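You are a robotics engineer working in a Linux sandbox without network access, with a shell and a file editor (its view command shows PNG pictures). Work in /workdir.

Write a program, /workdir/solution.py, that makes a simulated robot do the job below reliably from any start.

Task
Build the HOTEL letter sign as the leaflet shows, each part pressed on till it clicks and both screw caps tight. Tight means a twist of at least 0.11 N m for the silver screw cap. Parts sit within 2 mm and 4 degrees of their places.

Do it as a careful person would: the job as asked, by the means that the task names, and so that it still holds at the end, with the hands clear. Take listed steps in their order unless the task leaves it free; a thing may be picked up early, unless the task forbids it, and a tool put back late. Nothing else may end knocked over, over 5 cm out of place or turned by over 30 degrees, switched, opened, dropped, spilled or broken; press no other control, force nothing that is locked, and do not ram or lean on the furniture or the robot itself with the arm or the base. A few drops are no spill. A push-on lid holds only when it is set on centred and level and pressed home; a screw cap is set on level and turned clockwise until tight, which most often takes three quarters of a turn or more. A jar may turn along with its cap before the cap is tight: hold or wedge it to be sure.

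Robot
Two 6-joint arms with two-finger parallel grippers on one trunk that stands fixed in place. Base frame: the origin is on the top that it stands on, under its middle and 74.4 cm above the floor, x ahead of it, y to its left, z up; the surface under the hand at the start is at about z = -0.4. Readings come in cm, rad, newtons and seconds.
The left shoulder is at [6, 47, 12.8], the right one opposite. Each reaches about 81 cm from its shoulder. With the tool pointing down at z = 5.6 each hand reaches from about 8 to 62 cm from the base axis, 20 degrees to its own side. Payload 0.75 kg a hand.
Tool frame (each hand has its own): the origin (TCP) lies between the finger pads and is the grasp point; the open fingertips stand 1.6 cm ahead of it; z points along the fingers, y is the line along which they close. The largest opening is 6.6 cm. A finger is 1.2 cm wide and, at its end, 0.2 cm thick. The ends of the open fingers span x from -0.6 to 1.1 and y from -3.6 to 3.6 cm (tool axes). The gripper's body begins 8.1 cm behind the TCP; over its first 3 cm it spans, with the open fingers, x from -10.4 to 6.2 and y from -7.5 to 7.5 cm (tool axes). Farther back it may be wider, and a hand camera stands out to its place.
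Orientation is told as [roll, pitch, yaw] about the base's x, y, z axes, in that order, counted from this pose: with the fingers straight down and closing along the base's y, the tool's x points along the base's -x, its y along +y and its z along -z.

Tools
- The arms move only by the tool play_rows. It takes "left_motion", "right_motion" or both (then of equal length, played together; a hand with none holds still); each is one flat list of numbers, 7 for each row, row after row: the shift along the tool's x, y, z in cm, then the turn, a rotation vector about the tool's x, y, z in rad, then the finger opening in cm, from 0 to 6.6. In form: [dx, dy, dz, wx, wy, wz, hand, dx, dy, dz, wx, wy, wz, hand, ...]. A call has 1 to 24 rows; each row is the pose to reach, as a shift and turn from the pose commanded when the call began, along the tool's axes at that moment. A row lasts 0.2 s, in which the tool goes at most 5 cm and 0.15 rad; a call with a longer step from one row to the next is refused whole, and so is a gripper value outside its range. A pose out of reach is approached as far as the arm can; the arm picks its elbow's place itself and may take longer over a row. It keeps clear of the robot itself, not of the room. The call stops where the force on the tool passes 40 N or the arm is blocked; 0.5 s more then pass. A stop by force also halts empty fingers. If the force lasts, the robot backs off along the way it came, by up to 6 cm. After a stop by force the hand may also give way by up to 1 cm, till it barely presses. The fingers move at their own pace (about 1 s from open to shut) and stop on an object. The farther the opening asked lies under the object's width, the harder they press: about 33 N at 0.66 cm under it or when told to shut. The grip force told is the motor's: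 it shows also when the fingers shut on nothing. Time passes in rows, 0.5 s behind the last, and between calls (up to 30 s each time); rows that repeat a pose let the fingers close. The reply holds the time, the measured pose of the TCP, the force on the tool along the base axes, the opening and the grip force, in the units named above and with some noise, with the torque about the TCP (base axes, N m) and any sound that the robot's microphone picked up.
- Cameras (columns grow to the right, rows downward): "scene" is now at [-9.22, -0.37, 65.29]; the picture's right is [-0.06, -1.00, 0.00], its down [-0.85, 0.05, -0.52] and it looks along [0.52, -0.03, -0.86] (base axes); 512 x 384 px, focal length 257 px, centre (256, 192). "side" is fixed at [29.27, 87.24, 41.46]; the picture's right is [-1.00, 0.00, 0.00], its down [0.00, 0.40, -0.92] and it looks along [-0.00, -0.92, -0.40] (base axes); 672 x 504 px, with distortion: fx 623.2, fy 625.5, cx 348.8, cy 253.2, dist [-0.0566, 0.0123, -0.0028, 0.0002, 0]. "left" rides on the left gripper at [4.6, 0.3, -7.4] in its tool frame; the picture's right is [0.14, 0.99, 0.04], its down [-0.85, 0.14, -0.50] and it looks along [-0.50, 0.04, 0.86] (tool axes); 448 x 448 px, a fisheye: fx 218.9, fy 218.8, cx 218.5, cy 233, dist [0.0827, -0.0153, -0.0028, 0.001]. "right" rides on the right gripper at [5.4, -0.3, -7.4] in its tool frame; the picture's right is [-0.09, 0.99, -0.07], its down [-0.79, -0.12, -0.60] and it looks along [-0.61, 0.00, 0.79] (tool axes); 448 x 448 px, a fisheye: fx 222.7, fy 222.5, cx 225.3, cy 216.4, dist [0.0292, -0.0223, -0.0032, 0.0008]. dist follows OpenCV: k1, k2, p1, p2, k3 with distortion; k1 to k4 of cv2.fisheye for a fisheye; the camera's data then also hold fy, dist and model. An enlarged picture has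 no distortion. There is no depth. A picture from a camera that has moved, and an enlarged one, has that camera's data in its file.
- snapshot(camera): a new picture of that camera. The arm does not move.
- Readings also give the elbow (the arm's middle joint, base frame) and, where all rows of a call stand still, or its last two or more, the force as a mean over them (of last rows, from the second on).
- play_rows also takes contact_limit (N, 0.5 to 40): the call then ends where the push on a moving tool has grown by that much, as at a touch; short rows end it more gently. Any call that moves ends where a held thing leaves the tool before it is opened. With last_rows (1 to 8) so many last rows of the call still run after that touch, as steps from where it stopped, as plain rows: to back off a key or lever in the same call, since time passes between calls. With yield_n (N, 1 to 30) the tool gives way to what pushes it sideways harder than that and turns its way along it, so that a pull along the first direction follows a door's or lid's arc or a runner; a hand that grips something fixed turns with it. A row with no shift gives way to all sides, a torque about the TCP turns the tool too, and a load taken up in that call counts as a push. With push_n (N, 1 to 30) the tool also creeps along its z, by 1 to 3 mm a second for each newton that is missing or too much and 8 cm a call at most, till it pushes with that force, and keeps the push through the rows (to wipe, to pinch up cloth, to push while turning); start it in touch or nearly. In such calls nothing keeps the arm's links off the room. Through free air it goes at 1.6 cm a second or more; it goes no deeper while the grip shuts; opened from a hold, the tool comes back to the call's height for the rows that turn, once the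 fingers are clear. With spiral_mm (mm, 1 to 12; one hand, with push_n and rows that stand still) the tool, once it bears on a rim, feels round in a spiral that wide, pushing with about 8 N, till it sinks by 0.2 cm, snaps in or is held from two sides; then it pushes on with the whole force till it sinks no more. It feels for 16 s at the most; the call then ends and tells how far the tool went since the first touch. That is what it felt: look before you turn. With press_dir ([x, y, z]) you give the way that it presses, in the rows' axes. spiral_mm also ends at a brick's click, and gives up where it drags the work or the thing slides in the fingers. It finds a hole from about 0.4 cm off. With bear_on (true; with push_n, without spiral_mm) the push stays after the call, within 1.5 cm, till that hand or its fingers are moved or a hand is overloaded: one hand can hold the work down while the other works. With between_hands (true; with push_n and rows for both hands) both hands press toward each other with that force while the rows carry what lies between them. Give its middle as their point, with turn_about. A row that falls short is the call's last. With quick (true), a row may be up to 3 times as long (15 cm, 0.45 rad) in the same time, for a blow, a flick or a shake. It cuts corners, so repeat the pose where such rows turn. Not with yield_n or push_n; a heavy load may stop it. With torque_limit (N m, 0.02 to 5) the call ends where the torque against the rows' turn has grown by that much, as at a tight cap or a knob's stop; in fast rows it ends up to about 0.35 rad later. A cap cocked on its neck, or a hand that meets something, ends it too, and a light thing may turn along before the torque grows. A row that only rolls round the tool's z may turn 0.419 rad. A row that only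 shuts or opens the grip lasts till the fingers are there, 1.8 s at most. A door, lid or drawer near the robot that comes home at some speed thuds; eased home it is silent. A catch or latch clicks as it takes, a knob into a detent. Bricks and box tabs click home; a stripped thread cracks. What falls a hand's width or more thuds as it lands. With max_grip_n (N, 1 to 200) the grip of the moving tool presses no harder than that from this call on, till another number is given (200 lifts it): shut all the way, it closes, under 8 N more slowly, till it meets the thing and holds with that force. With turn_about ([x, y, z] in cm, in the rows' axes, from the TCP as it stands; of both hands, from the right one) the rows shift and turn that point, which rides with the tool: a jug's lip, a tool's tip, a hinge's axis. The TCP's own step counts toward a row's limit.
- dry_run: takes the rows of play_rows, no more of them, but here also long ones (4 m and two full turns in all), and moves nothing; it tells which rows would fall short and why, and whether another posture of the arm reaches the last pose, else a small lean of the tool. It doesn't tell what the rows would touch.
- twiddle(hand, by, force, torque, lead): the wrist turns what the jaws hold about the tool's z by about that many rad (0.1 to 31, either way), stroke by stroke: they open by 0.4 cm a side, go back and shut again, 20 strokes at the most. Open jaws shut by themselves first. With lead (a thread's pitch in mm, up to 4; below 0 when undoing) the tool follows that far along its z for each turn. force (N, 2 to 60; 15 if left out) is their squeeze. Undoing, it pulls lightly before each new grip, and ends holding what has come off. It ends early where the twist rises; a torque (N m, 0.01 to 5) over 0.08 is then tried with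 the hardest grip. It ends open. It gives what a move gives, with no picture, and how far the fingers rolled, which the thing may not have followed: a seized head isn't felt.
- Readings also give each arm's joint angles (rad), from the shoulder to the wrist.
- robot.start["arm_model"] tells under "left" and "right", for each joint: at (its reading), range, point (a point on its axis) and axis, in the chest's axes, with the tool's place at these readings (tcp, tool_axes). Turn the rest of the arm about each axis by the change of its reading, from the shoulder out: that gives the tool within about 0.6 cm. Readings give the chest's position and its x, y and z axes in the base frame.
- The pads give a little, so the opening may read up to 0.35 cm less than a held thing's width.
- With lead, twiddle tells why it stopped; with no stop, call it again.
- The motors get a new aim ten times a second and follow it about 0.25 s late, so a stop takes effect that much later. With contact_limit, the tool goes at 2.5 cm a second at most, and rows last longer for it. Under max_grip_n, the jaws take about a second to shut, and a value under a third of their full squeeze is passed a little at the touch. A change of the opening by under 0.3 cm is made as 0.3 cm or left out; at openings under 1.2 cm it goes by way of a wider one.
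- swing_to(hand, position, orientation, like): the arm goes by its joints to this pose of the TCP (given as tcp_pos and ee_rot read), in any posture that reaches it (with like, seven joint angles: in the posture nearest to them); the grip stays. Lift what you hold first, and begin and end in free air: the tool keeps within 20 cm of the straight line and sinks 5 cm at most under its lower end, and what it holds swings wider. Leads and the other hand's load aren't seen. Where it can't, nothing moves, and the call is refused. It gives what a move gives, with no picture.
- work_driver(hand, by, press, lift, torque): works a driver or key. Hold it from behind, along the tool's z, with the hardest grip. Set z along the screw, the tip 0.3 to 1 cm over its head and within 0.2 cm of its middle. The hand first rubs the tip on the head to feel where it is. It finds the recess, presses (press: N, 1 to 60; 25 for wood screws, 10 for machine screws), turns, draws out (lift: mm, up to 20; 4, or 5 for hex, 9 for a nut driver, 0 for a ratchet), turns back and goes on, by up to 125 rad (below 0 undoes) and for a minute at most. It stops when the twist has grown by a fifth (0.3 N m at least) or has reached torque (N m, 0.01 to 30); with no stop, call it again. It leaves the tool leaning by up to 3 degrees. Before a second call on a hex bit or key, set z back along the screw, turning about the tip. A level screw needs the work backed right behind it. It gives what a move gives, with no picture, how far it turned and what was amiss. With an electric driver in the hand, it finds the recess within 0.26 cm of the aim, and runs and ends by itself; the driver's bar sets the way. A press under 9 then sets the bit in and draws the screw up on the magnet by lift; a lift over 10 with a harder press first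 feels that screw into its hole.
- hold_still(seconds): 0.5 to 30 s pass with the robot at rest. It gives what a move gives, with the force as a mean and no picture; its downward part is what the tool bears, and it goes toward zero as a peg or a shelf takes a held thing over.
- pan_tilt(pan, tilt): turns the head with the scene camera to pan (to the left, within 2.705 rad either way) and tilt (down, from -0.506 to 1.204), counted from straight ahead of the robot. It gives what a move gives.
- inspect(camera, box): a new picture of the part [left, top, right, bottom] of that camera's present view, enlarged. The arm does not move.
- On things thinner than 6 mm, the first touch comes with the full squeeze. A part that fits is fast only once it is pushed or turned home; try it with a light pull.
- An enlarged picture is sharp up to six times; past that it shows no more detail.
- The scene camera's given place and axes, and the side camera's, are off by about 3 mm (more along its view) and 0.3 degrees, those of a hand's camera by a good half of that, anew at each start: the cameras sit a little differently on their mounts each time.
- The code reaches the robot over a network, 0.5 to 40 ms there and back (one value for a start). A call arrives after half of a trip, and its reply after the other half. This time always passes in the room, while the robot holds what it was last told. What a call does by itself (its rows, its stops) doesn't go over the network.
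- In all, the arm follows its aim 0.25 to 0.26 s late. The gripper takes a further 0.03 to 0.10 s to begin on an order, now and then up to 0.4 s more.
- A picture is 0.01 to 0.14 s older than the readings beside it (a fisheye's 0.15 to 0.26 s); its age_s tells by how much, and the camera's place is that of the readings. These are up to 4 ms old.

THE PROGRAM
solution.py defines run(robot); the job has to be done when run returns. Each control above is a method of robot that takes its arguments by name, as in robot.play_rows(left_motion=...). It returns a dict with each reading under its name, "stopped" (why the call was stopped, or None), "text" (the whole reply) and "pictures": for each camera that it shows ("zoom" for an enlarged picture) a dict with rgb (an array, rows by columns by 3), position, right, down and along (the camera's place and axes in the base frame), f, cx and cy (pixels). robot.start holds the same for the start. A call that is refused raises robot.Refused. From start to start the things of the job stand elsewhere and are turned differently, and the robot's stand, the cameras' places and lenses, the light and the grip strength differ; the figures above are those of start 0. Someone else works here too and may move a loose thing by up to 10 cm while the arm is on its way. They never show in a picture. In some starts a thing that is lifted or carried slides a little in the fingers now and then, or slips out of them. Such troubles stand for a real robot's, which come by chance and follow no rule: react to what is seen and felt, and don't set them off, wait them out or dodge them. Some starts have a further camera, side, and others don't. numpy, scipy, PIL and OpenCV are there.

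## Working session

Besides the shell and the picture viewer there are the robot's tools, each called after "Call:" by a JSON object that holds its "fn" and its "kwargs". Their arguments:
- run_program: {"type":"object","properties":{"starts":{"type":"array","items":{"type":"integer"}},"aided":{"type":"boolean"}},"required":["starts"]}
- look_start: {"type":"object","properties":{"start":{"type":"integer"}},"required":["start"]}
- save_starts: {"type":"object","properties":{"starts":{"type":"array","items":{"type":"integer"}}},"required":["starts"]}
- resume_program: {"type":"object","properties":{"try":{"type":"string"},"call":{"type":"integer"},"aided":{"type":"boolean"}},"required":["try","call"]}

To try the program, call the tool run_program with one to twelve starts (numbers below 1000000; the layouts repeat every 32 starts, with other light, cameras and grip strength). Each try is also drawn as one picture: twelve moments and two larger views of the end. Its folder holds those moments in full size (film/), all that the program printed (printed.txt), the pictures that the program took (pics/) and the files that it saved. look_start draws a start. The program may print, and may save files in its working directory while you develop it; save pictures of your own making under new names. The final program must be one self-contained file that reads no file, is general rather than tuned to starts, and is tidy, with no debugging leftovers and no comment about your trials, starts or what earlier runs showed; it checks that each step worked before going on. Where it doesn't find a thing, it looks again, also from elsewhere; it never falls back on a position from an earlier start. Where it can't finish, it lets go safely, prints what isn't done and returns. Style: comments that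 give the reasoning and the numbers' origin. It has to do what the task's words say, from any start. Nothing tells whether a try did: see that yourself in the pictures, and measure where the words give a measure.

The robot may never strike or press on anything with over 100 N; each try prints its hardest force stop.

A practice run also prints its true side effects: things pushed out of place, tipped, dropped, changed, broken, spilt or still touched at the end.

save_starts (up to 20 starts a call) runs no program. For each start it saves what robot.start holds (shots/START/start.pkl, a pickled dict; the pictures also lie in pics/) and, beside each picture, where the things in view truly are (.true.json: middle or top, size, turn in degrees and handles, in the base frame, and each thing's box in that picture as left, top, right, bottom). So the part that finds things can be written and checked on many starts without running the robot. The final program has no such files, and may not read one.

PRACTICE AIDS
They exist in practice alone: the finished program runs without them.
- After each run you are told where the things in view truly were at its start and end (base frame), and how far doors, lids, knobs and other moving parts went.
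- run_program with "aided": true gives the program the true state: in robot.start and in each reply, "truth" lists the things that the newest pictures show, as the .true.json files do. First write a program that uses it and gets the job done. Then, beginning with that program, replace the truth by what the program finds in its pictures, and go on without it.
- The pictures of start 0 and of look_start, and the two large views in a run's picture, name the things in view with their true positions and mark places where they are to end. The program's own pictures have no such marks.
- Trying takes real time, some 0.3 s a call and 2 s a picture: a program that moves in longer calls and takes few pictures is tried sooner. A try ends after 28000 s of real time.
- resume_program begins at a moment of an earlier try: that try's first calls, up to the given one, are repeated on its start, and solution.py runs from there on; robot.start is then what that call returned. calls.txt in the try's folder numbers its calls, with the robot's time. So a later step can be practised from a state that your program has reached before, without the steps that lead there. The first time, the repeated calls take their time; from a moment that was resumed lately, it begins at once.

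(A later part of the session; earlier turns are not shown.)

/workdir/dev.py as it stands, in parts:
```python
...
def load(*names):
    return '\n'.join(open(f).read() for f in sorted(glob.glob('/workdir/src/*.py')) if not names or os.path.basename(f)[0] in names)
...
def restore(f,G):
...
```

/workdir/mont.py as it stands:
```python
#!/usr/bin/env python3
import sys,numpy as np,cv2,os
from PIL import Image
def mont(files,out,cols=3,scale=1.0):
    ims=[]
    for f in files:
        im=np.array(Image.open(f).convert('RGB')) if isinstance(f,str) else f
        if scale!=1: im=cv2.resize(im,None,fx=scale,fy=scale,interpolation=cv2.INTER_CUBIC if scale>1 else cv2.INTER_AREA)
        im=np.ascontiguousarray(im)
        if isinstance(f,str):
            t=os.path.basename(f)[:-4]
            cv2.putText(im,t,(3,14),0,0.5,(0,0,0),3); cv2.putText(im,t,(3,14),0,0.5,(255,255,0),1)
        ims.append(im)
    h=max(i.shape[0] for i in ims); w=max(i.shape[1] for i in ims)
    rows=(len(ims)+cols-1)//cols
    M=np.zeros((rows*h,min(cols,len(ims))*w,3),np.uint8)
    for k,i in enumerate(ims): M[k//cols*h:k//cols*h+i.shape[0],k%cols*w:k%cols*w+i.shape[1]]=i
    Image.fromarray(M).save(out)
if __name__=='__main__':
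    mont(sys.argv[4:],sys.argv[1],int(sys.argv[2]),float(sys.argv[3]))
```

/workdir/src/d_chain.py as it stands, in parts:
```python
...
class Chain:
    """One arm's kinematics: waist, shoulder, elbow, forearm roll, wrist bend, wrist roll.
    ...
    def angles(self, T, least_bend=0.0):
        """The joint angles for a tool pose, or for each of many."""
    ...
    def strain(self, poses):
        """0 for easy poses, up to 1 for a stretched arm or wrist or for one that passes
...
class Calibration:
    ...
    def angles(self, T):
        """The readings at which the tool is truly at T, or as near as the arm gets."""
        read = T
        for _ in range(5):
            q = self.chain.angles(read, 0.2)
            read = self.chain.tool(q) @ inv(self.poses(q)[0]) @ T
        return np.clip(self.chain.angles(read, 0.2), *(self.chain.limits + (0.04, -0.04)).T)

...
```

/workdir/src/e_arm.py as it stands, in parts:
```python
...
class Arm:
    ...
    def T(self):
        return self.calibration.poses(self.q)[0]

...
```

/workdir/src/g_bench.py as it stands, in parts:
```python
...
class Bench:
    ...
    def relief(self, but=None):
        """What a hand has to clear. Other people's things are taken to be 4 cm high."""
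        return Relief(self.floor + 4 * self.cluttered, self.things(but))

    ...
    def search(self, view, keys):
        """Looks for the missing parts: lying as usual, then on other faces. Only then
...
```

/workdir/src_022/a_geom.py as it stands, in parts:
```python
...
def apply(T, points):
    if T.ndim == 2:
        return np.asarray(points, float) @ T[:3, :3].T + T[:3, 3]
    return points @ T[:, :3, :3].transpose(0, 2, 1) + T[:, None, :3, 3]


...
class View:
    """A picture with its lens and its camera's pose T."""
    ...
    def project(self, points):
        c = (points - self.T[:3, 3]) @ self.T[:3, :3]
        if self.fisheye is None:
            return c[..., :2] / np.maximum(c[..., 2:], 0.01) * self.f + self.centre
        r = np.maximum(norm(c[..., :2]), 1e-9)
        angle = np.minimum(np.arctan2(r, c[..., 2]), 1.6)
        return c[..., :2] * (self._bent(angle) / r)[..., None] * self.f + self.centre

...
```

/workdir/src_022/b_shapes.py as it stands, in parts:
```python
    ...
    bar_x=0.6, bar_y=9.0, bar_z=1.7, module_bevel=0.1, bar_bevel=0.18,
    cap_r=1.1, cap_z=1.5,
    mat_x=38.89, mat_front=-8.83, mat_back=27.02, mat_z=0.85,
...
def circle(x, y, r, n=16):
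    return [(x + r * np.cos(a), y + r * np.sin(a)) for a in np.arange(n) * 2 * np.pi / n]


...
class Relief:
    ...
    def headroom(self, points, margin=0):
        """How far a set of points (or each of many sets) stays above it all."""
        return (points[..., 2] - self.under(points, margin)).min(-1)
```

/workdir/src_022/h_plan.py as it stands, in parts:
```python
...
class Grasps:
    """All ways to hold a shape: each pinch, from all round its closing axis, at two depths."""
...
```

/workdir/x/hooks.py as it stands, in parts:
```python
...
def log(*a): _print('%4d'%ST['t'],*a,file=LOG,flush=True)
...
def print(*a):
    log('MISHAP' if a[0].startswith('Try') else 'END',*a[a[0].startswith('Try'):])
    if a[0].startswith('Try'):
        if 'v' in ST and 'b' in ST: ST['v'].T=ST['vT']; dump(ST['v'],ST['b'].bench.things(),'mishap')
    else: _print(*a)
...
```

View /workdir/v/a.png

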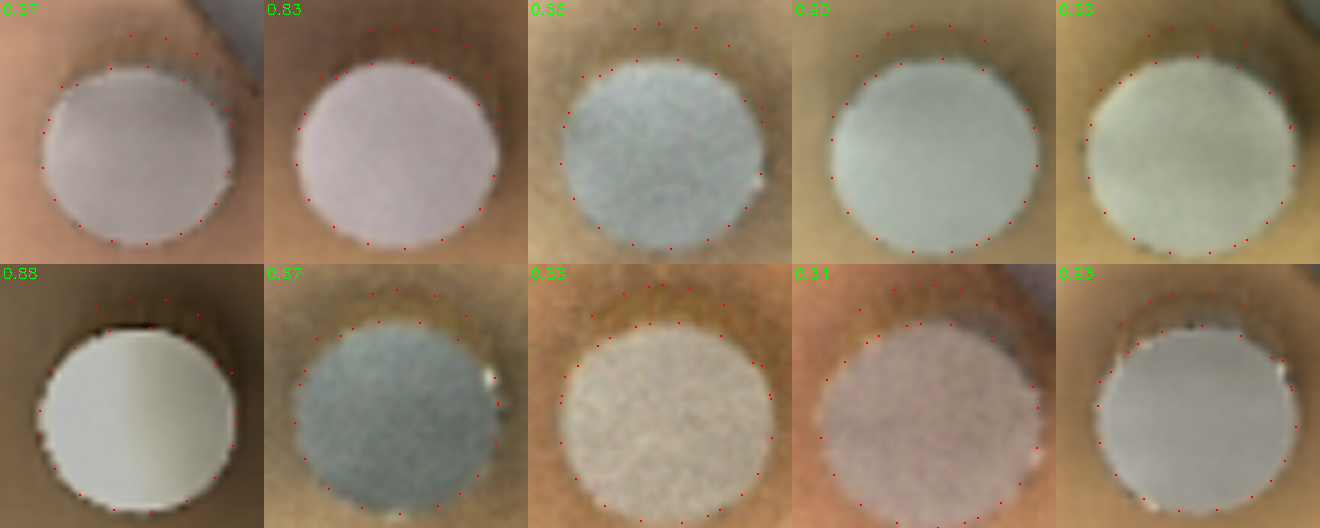

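```bash
cd /workdir && sed -i 's/cap_r=1.1, cap_z=1.5,/cap_r=1.065, cap_z=1.5,                        # of its flat top, which is what shows/' src/b_shapes.py; cat src/h_plan.py
```

```text
# --------------------------------------------------------------------------
# Planning grasps. A part that no single grasp brings to its seat, because it
# lies on its side or on the other arm's half, is set down and taken anew.
# --------------------------------------------------------------------------

SLACK = 0.8                                        # how much wider than the part the fingers open
REGRASP_COST = 2.5                                 # on the scale of Grasps.costs
EARLY_RELEASE = 0.35                               # a brick let go this far from upright rights itself


def seats_of(bench, kind, i):
    """Where the i-th part of a kind belongs: all poses that look alike."""
    s, base = SIZE, bench.plate
    if kind == "face":
        base = next(part for part in bench.seated if (part.kind, part.letter) == ("block", LETTERS[i]))
    place = dict(module=(slot_x(i), s["row_y"], s["module_z"] / 2 - s["slot_z"]),
                 block=((i - 2) * s["pitch"], s["row_y"], s["block_z"] / 2),
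                 face=(0, 0, (s["block_z"] + s["face_z"]) / 2),
                 bar=(0, s["groove_y"], s["bar_z"] / 2 - s["groove_z"]),
                 cap=((2 * i - 1) * s["stud_x"], s["stud_y"], s["cap_z"] / 2))[kind]
    ways = 12 if kind == "cap" else 1 if kind in ("block", "face") and LETTERS[i] in "TEL" else 2
    return [base.T @ flat(*np.multiply(place, bench.scale), np.pi * (2 * k / ways + (kind == "bar") / 2))
            for k in range(ways)]


def pinches(kind, letter):
    """Pairs of faces to grip: the middle's x and y, the direction between them, their distance."""
    s, (X, Y, Z) = SIZE, np.eye(3)
    if kind == "cap":
        return [(0, 0, X, 2 * s["cap_r"]), (0, 0, Y, 2 * s["cap_r"]),
                (0, 0, unit(X + Y), 2 * s["cap_r"]), (0, 0, unit(X - Y), 2 * s["cap_r"])]
    if kind == "module":
        return ([(0, 0, Y, 2 * s["module_y"]), (0, 0, Z, s["module_z"])]
                + [(0, y, X, 2 * s["module_x"]) for y in (-1.1, 0, 1.1)])
    if kind == "bar":
        return [(0, y, way, width) for y in (-6.2, -2.2, 2.2, 6.2)
                for way, width in ((X, 2 * s["bar_x"]), (Z, s["bar_z"]))]
    stem, beam, wide = s["stem"], s["beam"], 2 * s["letter_x"]
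    x, y = (wide - stem) / 2, s["letter_y"] - beam / 2
    return dict(
        H=[(0, k, X, wide) for k in (-y, 0, y)] + [(j, k, X, stem) for j in (-x, x) for k in (-2.5, 2.5)]
        + [(0, 0, Y, beam)],
        O=[(0, k, X, wide) for k in (-1.6, 0, 1.6)] + [(j, 0, X, stem) for j in (-x, x)]
        + [(0, k, Y, beam) for k in (-y, y)],
        T=[(0, 0, X, stem), (0, -2.5, X, stem), (0, y, X, wide), (-2.2, y, Y, beam), (2.2, y, Y, beam)],
        E=[((s["e_beam"] - wide / 2) / 2, 0, X, s["e_beam"] + wide / 2), (0, y, X, wide), (0, -y, X, wide)]
        + [(0.7, k, Y, beam) for k in (-y, 0, y)],
        L=[(-x, -0.4, X, stem), (-x, 2.5, X, stem), (0, -y, X, wide), (0.7, -y, Y, beam)])[letter]


@functools.lru_cache(None)
class Grasps:
    """All ways to hold a shape: each pinch, from all round its closing axis, at two depths."""

    # How far the fingertips reach past the part's middle. They have to stay
    # some 3 mm above what the part lies on or sinks into.
    DEPTHS = dict(module=(-0.1, -0.28), block=(0.1, -0.45), face=(0.15, 0.0), bar=(0.05, -0.15),
                  cap=(0.1, -0.2))

    def __init__(self, shape, kind, letter, scale):
        # A cap is to be turned, so it is held near the tool's axis.
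        tip, rows = TIP - (0.1 * (kind == "cap"), 0, 0), []
        for x, y, way, width in pinches(kind, letter):
            middle, width = scale * np.array([x, y, 0]), scale * width
            ends, rest = hand_points(width + SLACK)
            first = -UP if way[2] == 0 else np.cross(way, (0, 1, 0))
            for angle, closing, (shallow, depth) in itertools.product(
                    np.radians(np.arange(0, 360, 10)), (way, -way), enumerate(self.DEPTHS[kind])):
                ahead = apply(pose(turn=angle * way), first)
                G = pose(middle + depth * ahead, np.c_[np.cross(closing, ahead), closing, ahead]) @ pose(-tip)
                room = shape.distance(apply(G, ends)).min()
                if room > 0.1 and shape.distance(apply(G, rest)).min() > 1:
                    out_of_view = apply(inv(G), shape.corners)[:, 0].max() > 8.5
                    rows.append((G, width, norm(middle), 0.3 * (shallow + out_of_view) + ramp(room, 0.3, 0.1),
                                 apply(G, ends), apply(G, rest)))
        self.kind = kind
        self.poses, self.widths, self.offsets, self.flaws, self.ends, self.rest = map(np.array, zip(*rows))

    def costs(self, T, relief, arms, seating=False):
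        """How awkward each arm and grasp is with the part at T; infinite if impossible."""
        tools = T @ self.poses
        lean = np.arccos(np.clip(-tools[:, 2, 2], -1, 1))
        costs, some = np.full((len(arms), len(tools)), np.inf), lean < 1.2
        for cost, arm in zip(costs, arms):
            cost[some] = arm.chain.strain(tools[some])
        some = np.isfinite(costs).any(0)
        ends, rest = apply(T, self.ends[some]), apply(T, self.rest[some])
        blocked = (relief.headroom(ends, 0.125) < 0.2) | (relief.headroom(rest, 1.25) < 0.8)
        costs[:, some] += (np.where(blocked, np.inf, 0) + 0.6 * (relief.headroom(ends, 0.375) < 0.2)
                           + ramp(relief.headroom(rest, 2.5), 2.5, 0.5))
        if seating:
            # A leaning hand is pushed aside as it bears down; a part held off its middle tips.
            costs += 50 * lean ** 2 + 0.45 * self.offsets
            costs[:, (lean > 0.1) & (self.kind == "cap")] = np.inf
        return costs + self.flaws + 1.5 * lean ** 2 + 0.15 * self.offsets


def stable_turns(shape):
    """The ways a shape can stand, each with its height as a multiple of its footing."""
    for side in SIDES:
        corners = apply(side, shape.corners)
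        foot = corners[corners[:, 2] < corners[:, 2].min() + 0.01]
        footing = min(foot[:, :2].max(0).min(), -foot[:, :2].min(0).max())
        if -foot[0, 2] < 9 * footing:
            yield side, -foot[0, 2] / footing


def free_places(part, relief, level):
    """Poses on flat, free ground, mostly between the arms, with a cost for tall ones."""
    rng, places = np.random.default_rng(0), []
    ways = list(stable_turns(part.shape))
    for side, tallness in ways[:1] if tilt_of(part.T) < 0.7 else ways:
        half = abs(apply(side, part.shape.corners)).max(0)
        patch = np.mgrid[-1:1:12j, -1:1:12j, 0:1].reshape(3, -1).T * (half + 0.6)
        found = []
        for x, y, yaw in rng.uniform((8, -1, -np.pi), (50, 1, np.pi), (3000, 3)):
            T = flat(x, 10 * y + 25 * y ** 5, 0, yaw)
            heights = relief.under(apply(T, patch))
            if np.ptp(heights) < 0.05 and heights[0] < level + 1.5:
                found.append((raised(T, heights[0] + half[2]) @ side, 8 * ramp(tallness, 1.5, 3)))
                if len(found) == (200 if tilt_of(part.T) < 0.7 else 70):
                    break
        places += found
    return places


Move = collections.namedtuple("Move", "part arm grasp width target last cost")


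def opening_for(move, relief):
    """An opening that leaves the fingers as much room on their outside as on their inside."""
    slack = SLACK
    while slack < 1.8:
        ends = apply(move.grasp, hand_points(move.width + 2 * slack - 0.4)[0])
        if (move.part.shape.distance(ends).min() < 0.1
                or relief.headroom(apply(move.part.T, ends), 0.125) < 0.15):
            break
        slack += 0.2
    return min(move.width + slack, WIDEST)


def pressing_pose(arm, part, seat, scale):
    """The upright hand with its fingertips on top of a seated part: strain, pose, opening."""
    # The two tips press on either side of the part's middle, clear of a block's pegs.
    x = SIZE["letter_x"] - SIZE["stem"] / 2
    a, b = scale * np.array(dict(H=((-x, 0), (x, 0)), O=((-x, 0), (x, 0)), E=((-x, 0), (1.05, 0)),
                                 L=((-1.4, 1.9), (0.85, -2.85))).get(part.letter, ((0, 0), (0, 0))))
    top = seat @ flat(*(a + b) / 2, part.shape.half[2], np.arctan2(*(b - a)[::-1]))
    poses = np.array([top @ pose(turn=spun("z", yaw) @ DOWN) @ pose(-TIP) for yaw in (-np.pi / 2, np.pi / 2)])
    strain = arm.chain.strain(poses)
    return strain.min(), poses[strain.argmin()], norm(b - a)


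def seating_costs(bench, arms, part, seats, relief):
    """For each seat pose, arm and grasp. The arm has to be able to press there, too."""
    grasps = Grasps(part.shape, part.kind, part.letter, bench.scale)
    strain = [[2 * pressing_pose(arm, part, seats[0], bench.scale)[0]] for arm in arms]
    return np.array([grasps.costs(T, relief, arms, True) for T in seats]) + strain


def direct_cost(bench, arms, part, seats):
    grasps, relief = Grasps(part.shape, part.kind, part.letter, bench.scale), bench.relief(part)
    return (grasps.costs(part.T, relief, arms) + seating_costs(bench, arms, part, seats, relief)).min()


def plan(bench, arms, part, seats, take=None):
    """The first move, if any, on a part's cheapest way to its seat or, with no seat, aside."""
    grasps, relief = Grasps(part.shape, part.kind, part.letter, bench.scale), bench.relief(part)
    take = grasps.costs(part.T, relief, arms) if take is None else take
    if seats:
        targets, onward = list(seats), seating_costs(bench, arms, part, seats, relief)
    else:
        targets = [T for T, tall in free_places(part, relief, bench.level) if not tall
                   and bench.plate.distance(T[:3, 3]) > 4 and norm((T - part.T)[:3, 3]) > 8]
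        # Chance has a say, so that a part doesn't go to and fro between two bad places.
        onward = np.reshape([grasps.costs(T, relief, arms) + np.random.rand() for T in targets],
                            (-1, *take.shape))
    if not targets:
        return []
    if seats and (take + onward).min() > REGRASP_COST:
        puts, retakes = [], []
        for T, extra in free_places(part, relief, bench.level):
            retake = grasps.costs(T, relief, arms)
            rolls = part.kind == "module" and abs(T[2, 2]) > 0.9 > abs(part.T[2, 2]) + 0.2
            for angle in (0, -EARLY_RELEASE, EARLY_RELEASE) if rolls else (0,):
                early = T @ pose(turn=(0, angle, 0))
                targets.append(raised(early, 0.25 * bool(angle) - relief.headroom(apply(early, part.shape.corners))))
                puts.append(grasps.costs(targets[-1], relief, arms) + 0.4 if angle else retake)
                retakes.append(retake + extra + REGRASP_COST)
        finish = onward
        for _ in range(3 if puts else 0):
            rest = (np.array(retakes) + onward.min(0)).min((1, 2), keepdims=True)
            onward = np.vstack([finish, puts + rest])
    total = take + onward
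    k, a, g = np.unravel_index(total.argmin(), total.shape)
    if np.isfinite(total[k, a, g]):
        return [Move(part, arms[a], grasps.poses[g], grasps.widths[g], targets[k], k < len(seats), total.min())]
    return []


def plan_hand_over(bench, arms, part, seats):
    """The two moves that roll a bar by a quarter turn: one hand passes it to the other,
    each leaning 45 degrees to its own side. One hand alone can't lean far enough."""
    grasps, relief = Grasps(part.shape, part.kind, part.letter, bench.scale), bench.relief(part)
    take, by_end, options = grasps.costs(part.T, relief, arms), grasps.offsets > 4, []
    for x, yaw, quarters in itertools.product((34, 42), (-np.pi / 2, np.pi / 2), range(4)):
        T = rolled(flat(x, 0, 0, yaw), quarters + 0.5)
        T = raised(T, 3 - relief.headroom(part.at(T).points(), 2.5))
        there = grasps.costs(T, relief, arms)
        there[np.outer((1, -1), (T @ grasps.poses)[:, 1, 2]) > -0.6] = np.inf
        for a, arm in enumerate(arms):
            # One hand holds an end, if possible the first. The second doesn't come from underneath.
            first = take[a] + there[a] + 3 * ~by_end
            g = first.argmin()
            second = np.where((by_end != by_end[g]) & (grasps.poses[:, 2, 2] < 0.5), there, np.inf)
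            second[a] = np.inf
            options.append((Move(part, arm, grasps.poses[g], grasps.widths[g], T, False,
                                 first[g] + second.min()), second))
    first, second = min(options, key=lambda option: option[0].cost)
    if not np.isfinite(first.cost):
        return []
    then = plan(bench, arms, part, seats, second) or plan(bench, arms, part, [], second)
    return then and [first, *then]


def next_moves(bench, arms, part, seats):
    """The moves up to the next letting go; none if there is no way."""
    if part.kind == "bar" and seats:
        # Its top and its bottom look alike: until a press has told, either may be the top.
        ways = [rolled(part.T, quarters) for quarters in ((0,) if part.tops[0] else (0, 2))]
        for part.T in sorted(ways, key=tilt_of):
            moves = (plan if tilt_of(part.T) < np.pi / 4 else plan_hand_over)(bench, arms, part, seats)
            if moves:
                break
    else:
        moves = plan(bench, arms, part, seats)
    # A part that is hemmed in is moved aside, or else one of its neighbours.
    gaps = {other: part.distance(other.points()).min() for other in bench.loose}
    for other in sorted(gaps, key=gaps.get):
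        if not moves and gaps[other] < 4:
            moves = plan(bench, arms, other, [])
    return moves
```

```bash
cd /workdir && sed -n '/def strain/,/^class Calib/p' src/d_chain.py; sed -n 1,40p src/e_arm.py;  sed -n '/^class Relief/,$p' src/b_shapes.py
```

```text
    def strain(self, poses):
        """0 for easy poses, up to 1 for a stretched arm or wrist or for one that passes
        near the head's pole (on the base's axis), infinite beyond that."""
        q, foot = self.angles(poses), self.shoulder[:2]
        way = poses[:, :2, 3] - self.links[2] * poses[:, :2, 2] - foot
        from_pole = norm(foot + unit(way) * np.clip(-unit(way) @ foot, 0, norm(way))[:, None])
        spare = np.minimum(q - self.limits[:, 0], self.limits[:, 1] - q)
        shares = np.array([ramp(q[:, 2], 0.8, 0.45) ** 2, ramp(q[:, 4], 0.7, 0.35), ramp(from_pole, 14, 7)])
        possible = (spare > (0.2, 0.08, 0.2, 1.0, 0.12, 0.3)).all(1) & (shares < 1).all(0)
        return np.where(possible, shares.sum(0) + 0.04 * abs(q[:, 5]), np.inf)


def read_pose(reply, hand):
    roll, pitch, yaw = reply[hand + "_ee_rot"]
    return pose(reply[hand + "_tcp_pos"],
                spun("z", yaw) @ spun("y", pitch) @ spun("x", roll) @ DOWN)


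def roll_pitch_yaw(T):
    R = T[:3, :3] @ DOWN
    return [np.arctan2(R[2, 1], R[2, 2]), -np.arcsin(R[2, 0]), np.arctan2(R[1, 0], R[0, 0])]


class Calibration:


# A finger's cross-sections (x0, x1, inner y, outer y, z) in the tool's frame,
# y counted from half the opening; measured in the hand and side cameras'
# pictures. The fingers meet at their tips only.
FINGER = [(-0.15, 0.85, 0.0, 0.1, 1.55), (-0.7, 1.15, 0.15, 0.78, 0.05),
          (-1.82, 1.75, 0.46, 2.15, -3.0), (-2.4, 2.5, 0.6, 2.7, -4.6), (-2.4, 2.6, 0.6, 2.7, -8.1)]
TIP = np.array([0.35, 0.0, 1.55])                  # midway between the fingertips
WIDEST = 6.6
# Each joint sticks until its aim is about this far away (measured in small steps).
DEAD_BAND = np.array([0.008, 0.02, -0.02, 0.008, 0.008, 0.012])
STIFFNESS = np.array([3440, 21200, 18200, 800, 2960, 800])  # N cm/rad, measured by pressing
ROUND = np.array([(np.cos(1.3 * i), np.sin(1.3 * i), 0) for i in range(18)])  # rows; a turn a second


def finger_corners(opening, side):
    """The corners of one finger's cross-sections, inner ones first."""
    return np.array([[(x, side * (opening / 2 + y), z) for y in (y0, y1) for x in (x0, x1)]
                     for x0, x1, y0, y1, z in FINGER])


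def hand_points(opening):
    """Points on the last 4.5 cm of the fingers, and coarser ones on the rest of the hand."""
    ends, rest = [], []
    for side in (-1, 1):
        corners = finger_corners(opening, side)
        rings = np.hstack([corners, (corners[:, ::2] + corners[:, 1::2]) / 2])
        ends += [*np.linspace(rings[0], rings[1], 5)[:-1], *np.linspace(rings[1], rings[2], 5)]
        rest += list(corners[3:])
    # The body, as the task gives it, and the camera's housing.
    outline = np.array(rectangle(-2.1, 0, 8.3, 7.5))
    outline = np.linspace(outline, np.roll(outline, 1, 0), 9)[1:].reshape(-1, 2)
    rest += [np.insert(outline, 2, -8.1, 1), np.insert(outline[::2], 2, -14, 1),
             np.linspace((7.2, -2.4, -6.1), (7.2, 2.4, -6.1), 3)]
    return np.vstack(ends), np.vstack(rest)


def backed(T, distance):
    return T @ pose((0, 0, -distance))

class Relief:
    """The height of the bench and of what stands on it, on a grid."""

    CELL, CORNER, CELLS = 0.125, np.array([-10, -70]), np.array([680, 1120])

    def __init__(self, heights, bodies):
        self.heights = np.array(np.broadcast_to(heights, self.CELLS), np.float32)
        self.widened = {0: self.heights}
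        for body in bodies:
            xs, ys = self._cells(apply(body.T, body.shape.corners))
            for x in range(xs.min(), xs.max() + 1, 20):
                patch = np.s_[x:min(x + 20, xs.max() + 1), ys.min():ys.max() + 1]
                tops = 40 - 50 * body.entry(self.points(40, patch), -50 * UP)
                self.heights[patch] = np.maximum(self.heights[patch], tops)

    @classmethod
    def points(cls, z, patch=np.s_[:680, :1120]):
        x, y = np.mgrid[patch] * cls.CELL + cls.CORNER[:, None, None]
        return np.dstack([x, y, np.full_like(x, z)])

    def _cells(self, points):
        return tuple(np.clip(((points[..., k] - self.CORNER[k]) / self.CELL + 0.5).astype(int),
                             0, self.CELLS[k] - 1) for k in (0, 1))

    def under(self, points, margin=0):
        """The greatest height within the margin of each point."""
        if margin not in self.widened:
            n = round(margin / self.CELL)
            disc = np.uint8(np.hypot(*np.mgrid[-n:n + 1, -n:n + 1]) < n + 0.3)
            self.widened[margin] = cv2.dilate(self.heights, disc)
        return self.widened[margin][self._cells(points)]

    def headroom(self, points, margin=0):
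        """How far a set of points (or each of many sets) stays above it all."""
        return (points[..., 2] - self.under(points, margin)).min(-1)
```

```bash
cd /workdir && grep -l "Chain(" t*.py | tail -3; cat > t29.py <<'E'
from dev import *
import dev,types
exec(load(*'abcdefgh'))
np.set_printoptions(precision=2,suppress=True,linewidth=200)
def mkarms(start=0):
    s=pickle.load(open('shots/%d/start.pkl'%start,'rb'))
    return [types.SimpleNamespace(name=n,chain=Chain(s['arm_model'][n],np.array(s['chest position']))) for n in('left','right')]
arms=mkarms()
if __name__=='__main__':
  b,v=dev.restore('runs/025_start55/131s.pkl',globals())
  for p in b.loose:
    print(p.kind,p.T)
    G=Grasps(p.shape,p.kind,p.letter,b.scale); rel=b.relief(p); tools=p.T@G.poses
    st=arms[0].chain.strain(tools); lean=np.degrees(np.arccos(-tools[:,2,2])); ok=np.isfinite(st)&(lean<69)
    e=rel.headroom(apply(p.T,G.ends),.125); r=rel.headroom(apply(p.T,G.rest),1.25)
    print(len(st),ok.sum(),(ok&(e>.2)).sum(),(ok&(r>.8)).sum(),((e>.2)&(r>.8)).sum())
    m=(e>.2)&(r>.8); print(np.c_[lean,arms[0].chain.angles(tools)][m][::8][:12]); print(arms[0].chain.limits.T)
E
python3 t29.py
```

```text
t24.py
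t6.py
t7.py
cap [[ 1.    0.01  0.   14.92]
 [-0.01  1.   -0.   36.76]
 [-0.    0.    1.    0.28]
 [ 0.    0.    0.    1.  ]]
576 108 27 2 0
[]
[[-3.05 -1.62 -0.16 -3.05 -1.83 -3.06]
 [ 3.05  1.42  2.91  3.05  2.2   3.05]]
```

View /workdir/start0/pics/000_side.png

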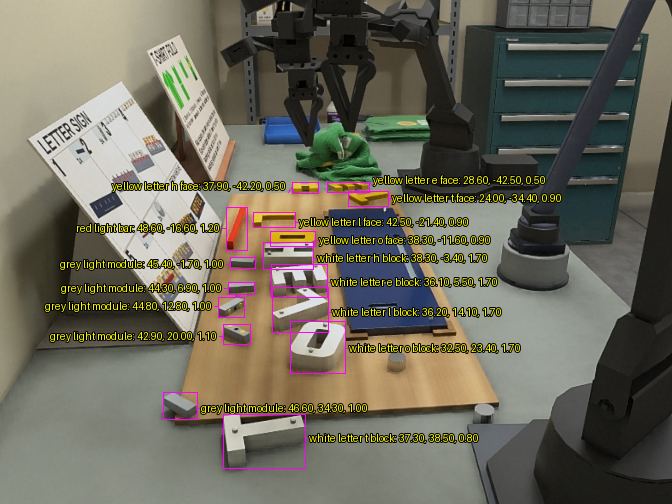

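```bash
cd /workdir && cat > t30.py <<'E'
from dev import *
exec(load(*'abcdefgh'))
s=pickle.load(open('shots/0/start.pkl','rb')); v=View(s['pictures']['side'])
im=cv2.resize((255*(v.rgb/255)**.55).astype('u1'),None,fx=3,fy=3,interpolation=cv2.INTER_CUBIC)
for side in(47,-47):
  for r,z,c in((7.5,0.4,(255,0,0)),(7.5,8,(0,255,0)),(5.5,8,(255,255,0)),(5.5,12.8,(0,128,255))):
    for u in np.int32((v.project(np.c_[circle(6,side,r,60),[z]*60])+.5)*3): cv2.circle(im,u,1,c,-1)
cv2.imwrite('v/a.png',np.hstack([im[900:1512,1350:2016],im[100:712,1150:1650]])[...,::-1])
E
python3 t30.py
```

```text
(no output)
```

View /workdir/v/a.png

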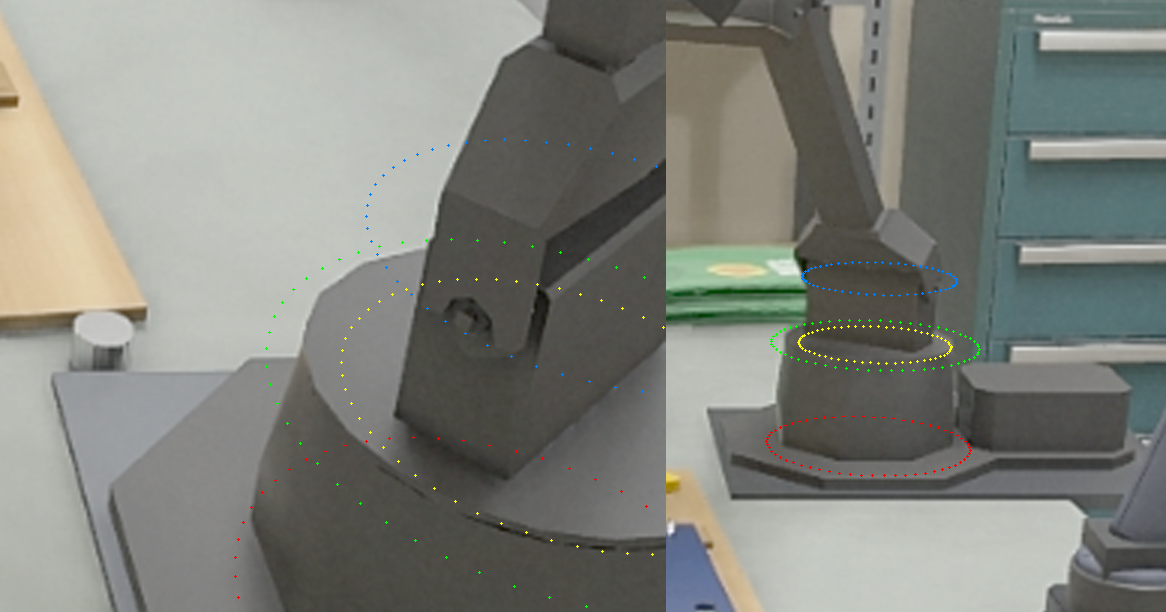

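```bash
cd /workdir && for d in runs/02[2-5]_*; do echo -n "${d:5:3}_${d:14}:$(grep -c 'HEARD.*snap' $d/log.txt)/$(grep -c 'HEARD.*pop' $d/log.txt) "; done; echo; cat runs/02*/log.txt | grep HEARD | sed -E 's/.*HEARD (.*) (None|stopped).*/\1/' | sort | uniq -c; ./seg 025_start59 205 275 | cut -c1-120 | tail -22
```

```text
022_34:15/0 022_37:15/0 022_38:2/0 022_39:16/0 022_40:16/0 022_41:15/0 022_42:16/0 022_56:16/0 023_38:/ 024_38:16/0 024_43:15/0 024_44:16/1 024_45:16/0 024_46:16/0 024_47:16/0 024_48:16/0 024_49:16/0 024_50:17/1 024_51:2/0 024_52:16/0 024_53:14/0 025_44:15/0 025_51:15/0 025_53:16/0 025_54:13/0 025_55:16/0 025_57:16/0 025_58:16/0 025_59:15/0 025_60:17/1 025_61:16/0 025_62:16/0 025_63:16/0 
     17 None
      1 pop
    581 snap
      2 snap, pop
 213 #24 look .89/475 [.01 -.09 -.05] took True .83 w 3.61 miss [-.02 .14 -.07]
 216 #25 look .92/364 [.11 .07 -.16] hold .93 [.05 -.03 -.1 -.01 -0 -0] w 3.61
 219 #26 look .92/323 [-.03 -.07 -.02] hold .96 [.03 -0 -.07 -0 .01 -0] w 3.61
 224 lower [.09 -.04 .58 0 -0 0] [.07 -.05 .19 -0 -.01 -0] [-1.5 -2.3 11.7]
 230 #27 look .95/390 [.17 -0 -.07] STANDS .98 [-.01 .05 -.03 0 0 .01]
 235 lower [-1.3 -2.7 12.6]
 236 push 18 [27.9 -20.49 2.54] [.9 -.2 17.5]
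 238 push 24 [27.9 -20.48 2.54] [-.4 -.1 25]
 239 push 29 [27.9 -20.47 2.53] [.6 1.7 30.5]
 241 HEARD snap stopped in row 4 (right hand): the force on the tool passed its limit at 40 N (the readings are from aft
 241 MISHAP stopped in row 4 (right hand): the force on the tool passed its limit at 40 N (the readings are from after t
 247 #28 SURVEY missing [] scale .932 [26.91 -7.43 1.5]
 247 MOVE module right [46.57 -13.59 1.04] -> [31.43 -31.86 1.51] stage lean 30 40 w 3.73 cost 5.0 wall 408
 257 #29 look .90/1361 [-.13 -.09 0] part .81 [.01 .06 -0 0 0 -.01] [1 0 0 -1]
 272 #30 look .88/1043 [.01 -0 -.05] took True .66 w 3.61 miss [-.02 -.03 -.14]grep: runs/023_start38/log.txt: No such file or directory
grep: runs/023_start38/log.txt: No such file or directory
```

```bash
cd /workdir && cat > t31.py <<'E'
import glob,re,sys
for f in sorted(glob.glob('runs/%s_*/log.txt'%sys.argv[1])):
    T=open(f).read(); segs=re.split(r'\n(?= *\d+ MOVE)',T)
    for s in segs:
        h=s.split('\n')[0]
        if ' seat ' in h and 'cap' not in h and 'took True' in s and 'snap' not in s:
            print(f[5:16],h[:28],'push',re.findall(r'push (\d+)',s),'stands',[re.findall(r'\[([-0-9. e]+)\]',l)[1].split()[2] for l in s.split('\n') if 'STANDS' in l],[m[:22] for m in re.findall('MISHAP (.*)',s)])
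E
python3 t31.py '02[0-5]' | tr -d "',"; sed -n 42,62p src/e_arm.py
```

```text
020_start33 1230 MOVE bar  right [12.72  push [2 1 1 1 1 18 24 29 33 0 18 24 29 33 0] stands [-0.16 0.19 -0.25] []
020_start33 3547 MOVE bar  right [15.12  push [2 1 1 1 1 18 24 29 33 0 18 24 29 33 0] stands [-0.16 -0.23 -0.26] []
020_start56  947 MOVE face H left [10.83 push [0] stands [0.43 0.4] ["the part isnt in its " "the part isnt in its " the part has to come o]
020_start56 1016 MOVE face H left [28.35 push [0 0 18 24 29 33 0] stands [-0.57 0.44] ["the part isnt in its " the part has to come o]
020_start56 1089 MOVE face H left [28.46 push [0] stands [0.51 0.52] ["the part isnt in its " "the part isnt in its " the part has to come o]
021_start33 1124 MOVE bar  right [12.74  push [2 1 1 1 1 18 24 29 33 0 18 24 29 0] stands [-0.17 0.11] []
021_start36   43 MOVE module  left [41.9 push [0 0 0 0] stands [] ["the part doesnt go in"]
021_start36  270 MOVE module  right [12. push [18 24 29 0 18 24 29 33 0] stands [-0.01 -0. -0.01] []
021_start36  462 MOVE module  right [12. push [18 24 29 33 36 0 18 24 29 33 36 0] stands [-0.05 -0.03 0.02] []
022_start34  354 MOVE module  right [30. push [18 24 29 33 0 18 24 29 33 0] stands [0.06 0.02 0.04] []
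022_start37   49 MOVE module  left [49.3 push [18 24 29 33 0 18 24 29 33 36 0] stands [0.02 0.02 0.01] []
022_start41  119 MOVE module  left [26.1 push [18 24 29 33 0 18 24 29 33 0] stands [0.11 0.03 0.05] []
022_start41  666 MOVE block O left [12.8 push [] stands [] [stopped in row 5 (left]
022_start41  851 MOVE block E right [14. push [] stands [] [stopped in row 10 (rig]
022_start41  923 MOVE face T right [ 22. push [0] stands [-0.01 -0.22] ["the part isnt in its " "the part isnt in its " the part has to come o]
024_start43   43 MOVE module  left [50.7 push [0 0 18 24 29 33 36 0 18 24 29 33 0] stands [-0.03 -0.12 -0.09] []
024_start44  259 MOVE module  right [27. push [18 24 29 0 18 24 29 0] stands [0.11 0.07 0.05] []
024_start47  358 MOVE block O right [37. push [] stands [] [stopped in row 6 (righ]
024_start51   42 MOVE module  left [43.8 push [] stands [-0.14 -0.02] ["the part isnt in its " "the part isnt in its " the part has to come o]
024_start53  708 MOVE face T right [ 44. push [] stands [0.29 0.3] ["the part isnt in its " "the part isnt in its " the part has to come o]
025_start44  171 MOVE module  right [23. push [18 24 29 33 0 18 24 29 33 0] stands [0.09 0.04 0.03] []
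025_start51  311 MOVE module  right [23. push [0 18 24 29 33 0 18 24 29 33 0] stands [0.14 0.05 0.03] []
025_start53  599 MOVE block E right [38. push [] stands [] [stopped in row 5 (righ]
025_start54  558 MOVE block T left [43.1 push [18 24 29 0 18 24 29 33 0] stands [0.05 0.08 0.08] [the part has to come o]
025_start54  621 MOVE block T right [30. push [18 24 29 33 0 18 24 29 33 0] stands [-0.03 -0.01 -0.06 -0.08] []
025_start54  923 MOVE face T right [ 46. push [] stands [0.18 -0.33] ["the part isnt in its " "the part isnt in its " the part has to come o]
025_start54 1154 MOVE face T right [30.5 push [] stands [-0.19 -0.13] ["the part isnt in its " "the part isnt in its " the part has to come o]
025_start54 1442 MOVE face T left [15.29 push [] stands [-0.02 -0.5] ["the part isnt in its " "the part isnt in its " the part has to come o]
025_start54 1551 MOVE face T right [15.1 push [] stands [-0.82 -0.75] ["the part isnt in its " "the part isnt in its " the part has to come o]
025_start54 1611 MOVE face T right [30.1 push [] stands [-0.82 -0.9] ["the part isnt in its " "the part isnt in its "]
025_start59   95 MOVE module  left [47.5 push [18 24 29 0 18 24 29 33 0] stands [0.06 -0.04 0.05] []
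class Mishap(Exception):
    """Things are not as expected: time to let go, look over the bench and try anew."""


class Listener:
    """Passes calls on to the robot, and counts the catches heard to take and to come loose."""

    def __init__(self, robot):
        self.robot, self.start = robot, robot.start
        self.clicks = self.pops = 0

    def __getattr__(self, control):
        def call(**arguments):
            try:
                reply = getattr(self.robot, control)(**arguments)
            except self.robot.Refused as refusal:
                raise Mishap(str(refusal)) from refusal
            heard = str(reply.get("heard"))
            self.clicks += heard.count("snap") + heard.count("click")
            self.pops += heard.count("pop")
            return reply
```

```bash
cd /workdir; A=""; for x in 021_start36:270 021_start36:462 022_start34:354 022_start37:49 022_start41:119 024_start43:43 024_start44:259 025_start44:171 025_start51:311 025_start59:95; do r=${x%:*}; t=${x#*:}; n=$(./seg $r $((t+1)) $((t+150)) STANDS | head -1 | sed -E 's/.*#([0-9]+) .*/\1/'); A="$A $r $n"; done; ./crop2 $A; ./seg 025_start59 95 150 | cut -c1-125;  ./seg 025_start51 311 365 | cut -c1-125
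```

```text
 95 MOVE module left [47.54 6.18 1.12] -> [28.53 1.51 1.7] seat lean 0 0 w 1.12 cost 2.8 wall 183
 102 #13 look .91/1068 [-0 -.01 .11] part .83 [-.03 -.03 -0 0 -0 .02] [1 -1 0 0]
 113 #14 look .88/706 [.02 -.02 -.02] took True .80 w 1.00 miss [.05 -.08 -.1]
 118 #15 look .94/743 [.16 -.11 .03] hold .88 [-.04 .03 -.08 0 .03 -.01] w 1.00
 121 #16 look .88/604 [.01 -.02 -.01] hold .83/0.83 [.02 -.02 -.02 .01 -.04 -.01] w 1.00
 130 lower [.07 -.02 .47 -0 -0 0] [.02 0 .16 -0 0 0] [.6 1.3 6.5]
 133 #17 look .94/744 [-.01 -.04 -.03] STANDS .93 [.02 .07 .06 -0 .03 -.01]
 138 lower [-2.1 2.9 7.9]
 140 push 18 [28.55 1.8 2.43] [.1 -.7 19.5]
 141 push 24 [28.54 1.85 2.42] [1.1 .7 23.7]
 142 push 29 [28.57 1.86 2.44] [1.6 -3 33.7]
 143 push 0 [28.54 1.72 2.53] [-.1 1.1 5.2]
 146 #18 look .91/632 [-.05 .02 -.01] STANDS .96 [.02 .08 -.04 .01 -0 -0]
 311 MOVE module right [23.31 1.64 2.17] -> [27.31 -7.59 1.71] seat lean 0 0 w 3.98 cost .1 wall 458
 313 #35 look .89/1116 [.04 .06 -.04] part .99 [.08 -.09 0 -0 0 .02] [1 0 0 -1]
 322 #36 look .89/782 [-.01 -.04 .04] took True .95 w 3.83 miss [-.03 0 .01]
 325 #37 look .90/469 [.11 .03 0] hold .92 [-0 -.02 .03 -.01 .09 -0] w 3.83
 328 #38 look .90/401 [-.02 -0 -.04] hold .90 [-.01 -0 .02 -.01 .02 -0] w 3.83
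 337 lower [-.09 -.02 .67 -0 0 0] [-.02 .02 .37 0 0 -0] [-1.2 -3.7 11]
 342 push 0 [.18 .05 -.01 .01 .01 -.01] [27.23 -7.48 1.87] [.1 2.3 2.7]
 347 #39 look .92/532 [.11 -.06 -.05] STANDS .97 [.01 0 .14 -.01 0 -.01]
 354 lower [-1.6 -4.5 8.1]
 355 push 18 [27.43 -7.85 2.57] [0 2.3 17.5]
 357 push 24 [27.43 -7.85 2.56] [-.5 4.2 25.9]
 358 push 29 [27.44 -7.85 2.55] [-1.3 3.7 31.1]
 359 push 33 [27.43 -7.83 2.54] [-1.7 4.3 36.5]
 361 push 0 [27.37 -7.71 2.66] [.3 -1.5 1.1]
 363 #40 look .87/476 [.01 .04 -.03] STANDS .97 [-.02 -0 .05 -.02 -0 0]
```

View /workdir/v/a.png

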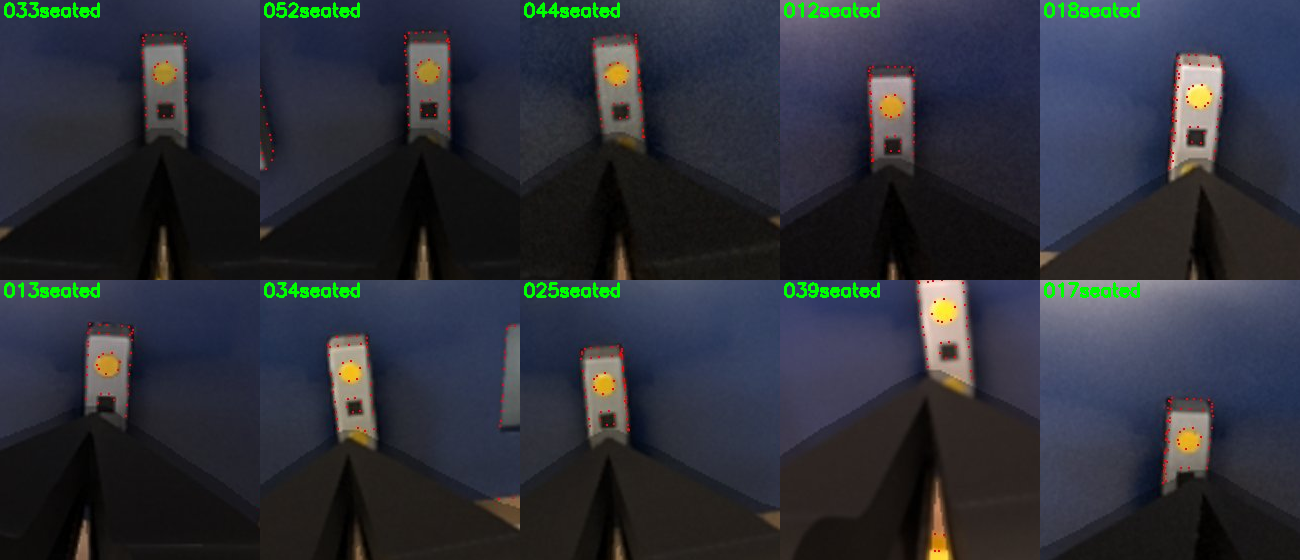

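```bash
cd /workdir && ls runs/025_start59 | grep -v -E '^[0-9]{3}'; cat > t32.py <<'E'
import glob,re,sys,numpy as np
V=lambda l:[np.array(x.split(),float) for x in re.findall(r'\[([-0-9. e]+)\]',l)]
for f in sorted(glob.glob('runs/%s_*/log.txt'%sys.argv[1])):
    T=open(f).read(); segs=re.split(r'\n(?= *\d+ MOVE)',T); out={}
    for s in segs:
        L=s.split('\n'); h=L[0]
        if ' seat ' in h and 'cap' not in h and 'took True' in s:
            P=[(int(re.search(r'push (\d+)',l)[1]),V(l)) for l in L if re.search(r'push (1[89]|[2-4]\d)',l)]
            if P: out.setdefault(h.split()[2][:2],[]).append('%d%s'%(max(p[0] for p in P),'' if 'snap' in s else '!'))
            elif 'snap' in s: out.setdefault(h.split()[2][:2],[]).append('0')
    print(f[6:8],f[14:16],' | '.join(' '.join(v) for k,v in out.items()))
E
python3 t32.py '02[1-5]'
```

```text
calls.txt
film
film.png
log.txt
pics
printed.txt
settle.txt
solution.py
21 33 24 18 18 18 18 | 18 24 18 18 24 | 24 18 18 18 18 | 33!
21 36 18 18 33! 33 36! | 18 18 18 24 24 | 24 18 18 24 18
21 40 24 24 18 18
21 56 18 33 24 18 18 | 24 18 18 24 24 | 24 24 24 18
22 34 0 0 18 33! 18 | 18 18 18 24 24 | 18 24 18 24 24 | 18
22 37 36! 18 18 18 18 | 24 18 18 24 24 | 24 24 24 24 18 | 18
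22 38 18 18
22 39 0 18 18 18 24 | 18 24 18 18 24 | 24 18 24 24 18 | 24
22 40 18 18 24 24 18 | 18 24 24 24 18 | 18 18 24 24 18 | 0
22 41 33! 18 24 24 18 | 24 18 24 24 18 | 24 24 24 18 24 | 18
22 42 33 18 18 18 24 | 24 18 18 18 18 | 24 18 18 24 18 | 24
22 56 18 18 18 36 18 | 24 18 18 24 24 | 29 24 18 24 24
24 38 33 18 18 33 24 | 18 24 24 24 24 | 18 18 24 24 18 | 18
24 43 36! 29 18 18 33 | 18 18 24 18 24 | 24 24 18 24 18 | 18
24 44 18 24 36 29! 24 | 18 24 18 18 18 | 24 24 24 18 24 | 24
24 45 18 24 36 0 18 | 18 24 24 24 24 | 24 18 18 24 18 | 18
24 46 18 18 33 18 18 | 24 24 24 18 18 | 24 24 24 24 18 | 18
24 47 18 33 18 18 18 | 18 18 18 18 18 | 18 18 24 24 0
24 48 18 18 33 29 18 | 18 18 24 24 24 | 24 18 24 24 24 | 24
24 49 18 18 0 33 24 | 24 24 18 24 24 | 18 24 24 24 24 | 24
24 50 0 18 18 18 18 | 18 24 18 24 18 | 18 24 24 24 24 | 24
24 51 24 18
24 52 24 18 0 18 18 | 18 18 18 24 18 | 18 18 24 24 18
24 53 24 24 18 0 33 | 24 24 18 24 24 | 18 18 24 0
25 44 18 24 33! 33 33 | 18 24 18 24 24 | 24 24 24 24 18 | 18
25 51 18 24 18 33 33! | 24 24 24 24 24 | 24 24 24 18 24
25 53 36 24 18 18 18 | 18 24 18 24 18 | 18 18 24 0 18 | 18
25 54 0 18 33 18 18 | 18 33! 33! 24 18 24 | 18 24 18 24
25 55 18 33 18 24 18 | 24 24 18 18 24 | 24 24 24 18 18 | 18
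25 57 18 18 0 18 18 | 24 18 18 18 18 | 18 24 18 18 18
25 58 18 24 18 18 18 | 18 18 24 24 18 | 18 24 24 18 18 | 24
25 59 18 33! 29 33 18 | 18 24 24 18 18 | 18 18 24 24 18 | 24
25 60 18 18 18 18 18 | 24 24 18 18 18 | 18 18 24 18 18 | 24
25 61 18 18 24 18 18 | 24 24 18 18 24 | 24 24 24 24 24 | 0
25 62 18 18 18 18 18 | 18 18 18 18 18 | 18 24 18 18 24
25 63 18 18 18 0 18 | 18 18 18 18 24 | 24 18 24 24 24
```

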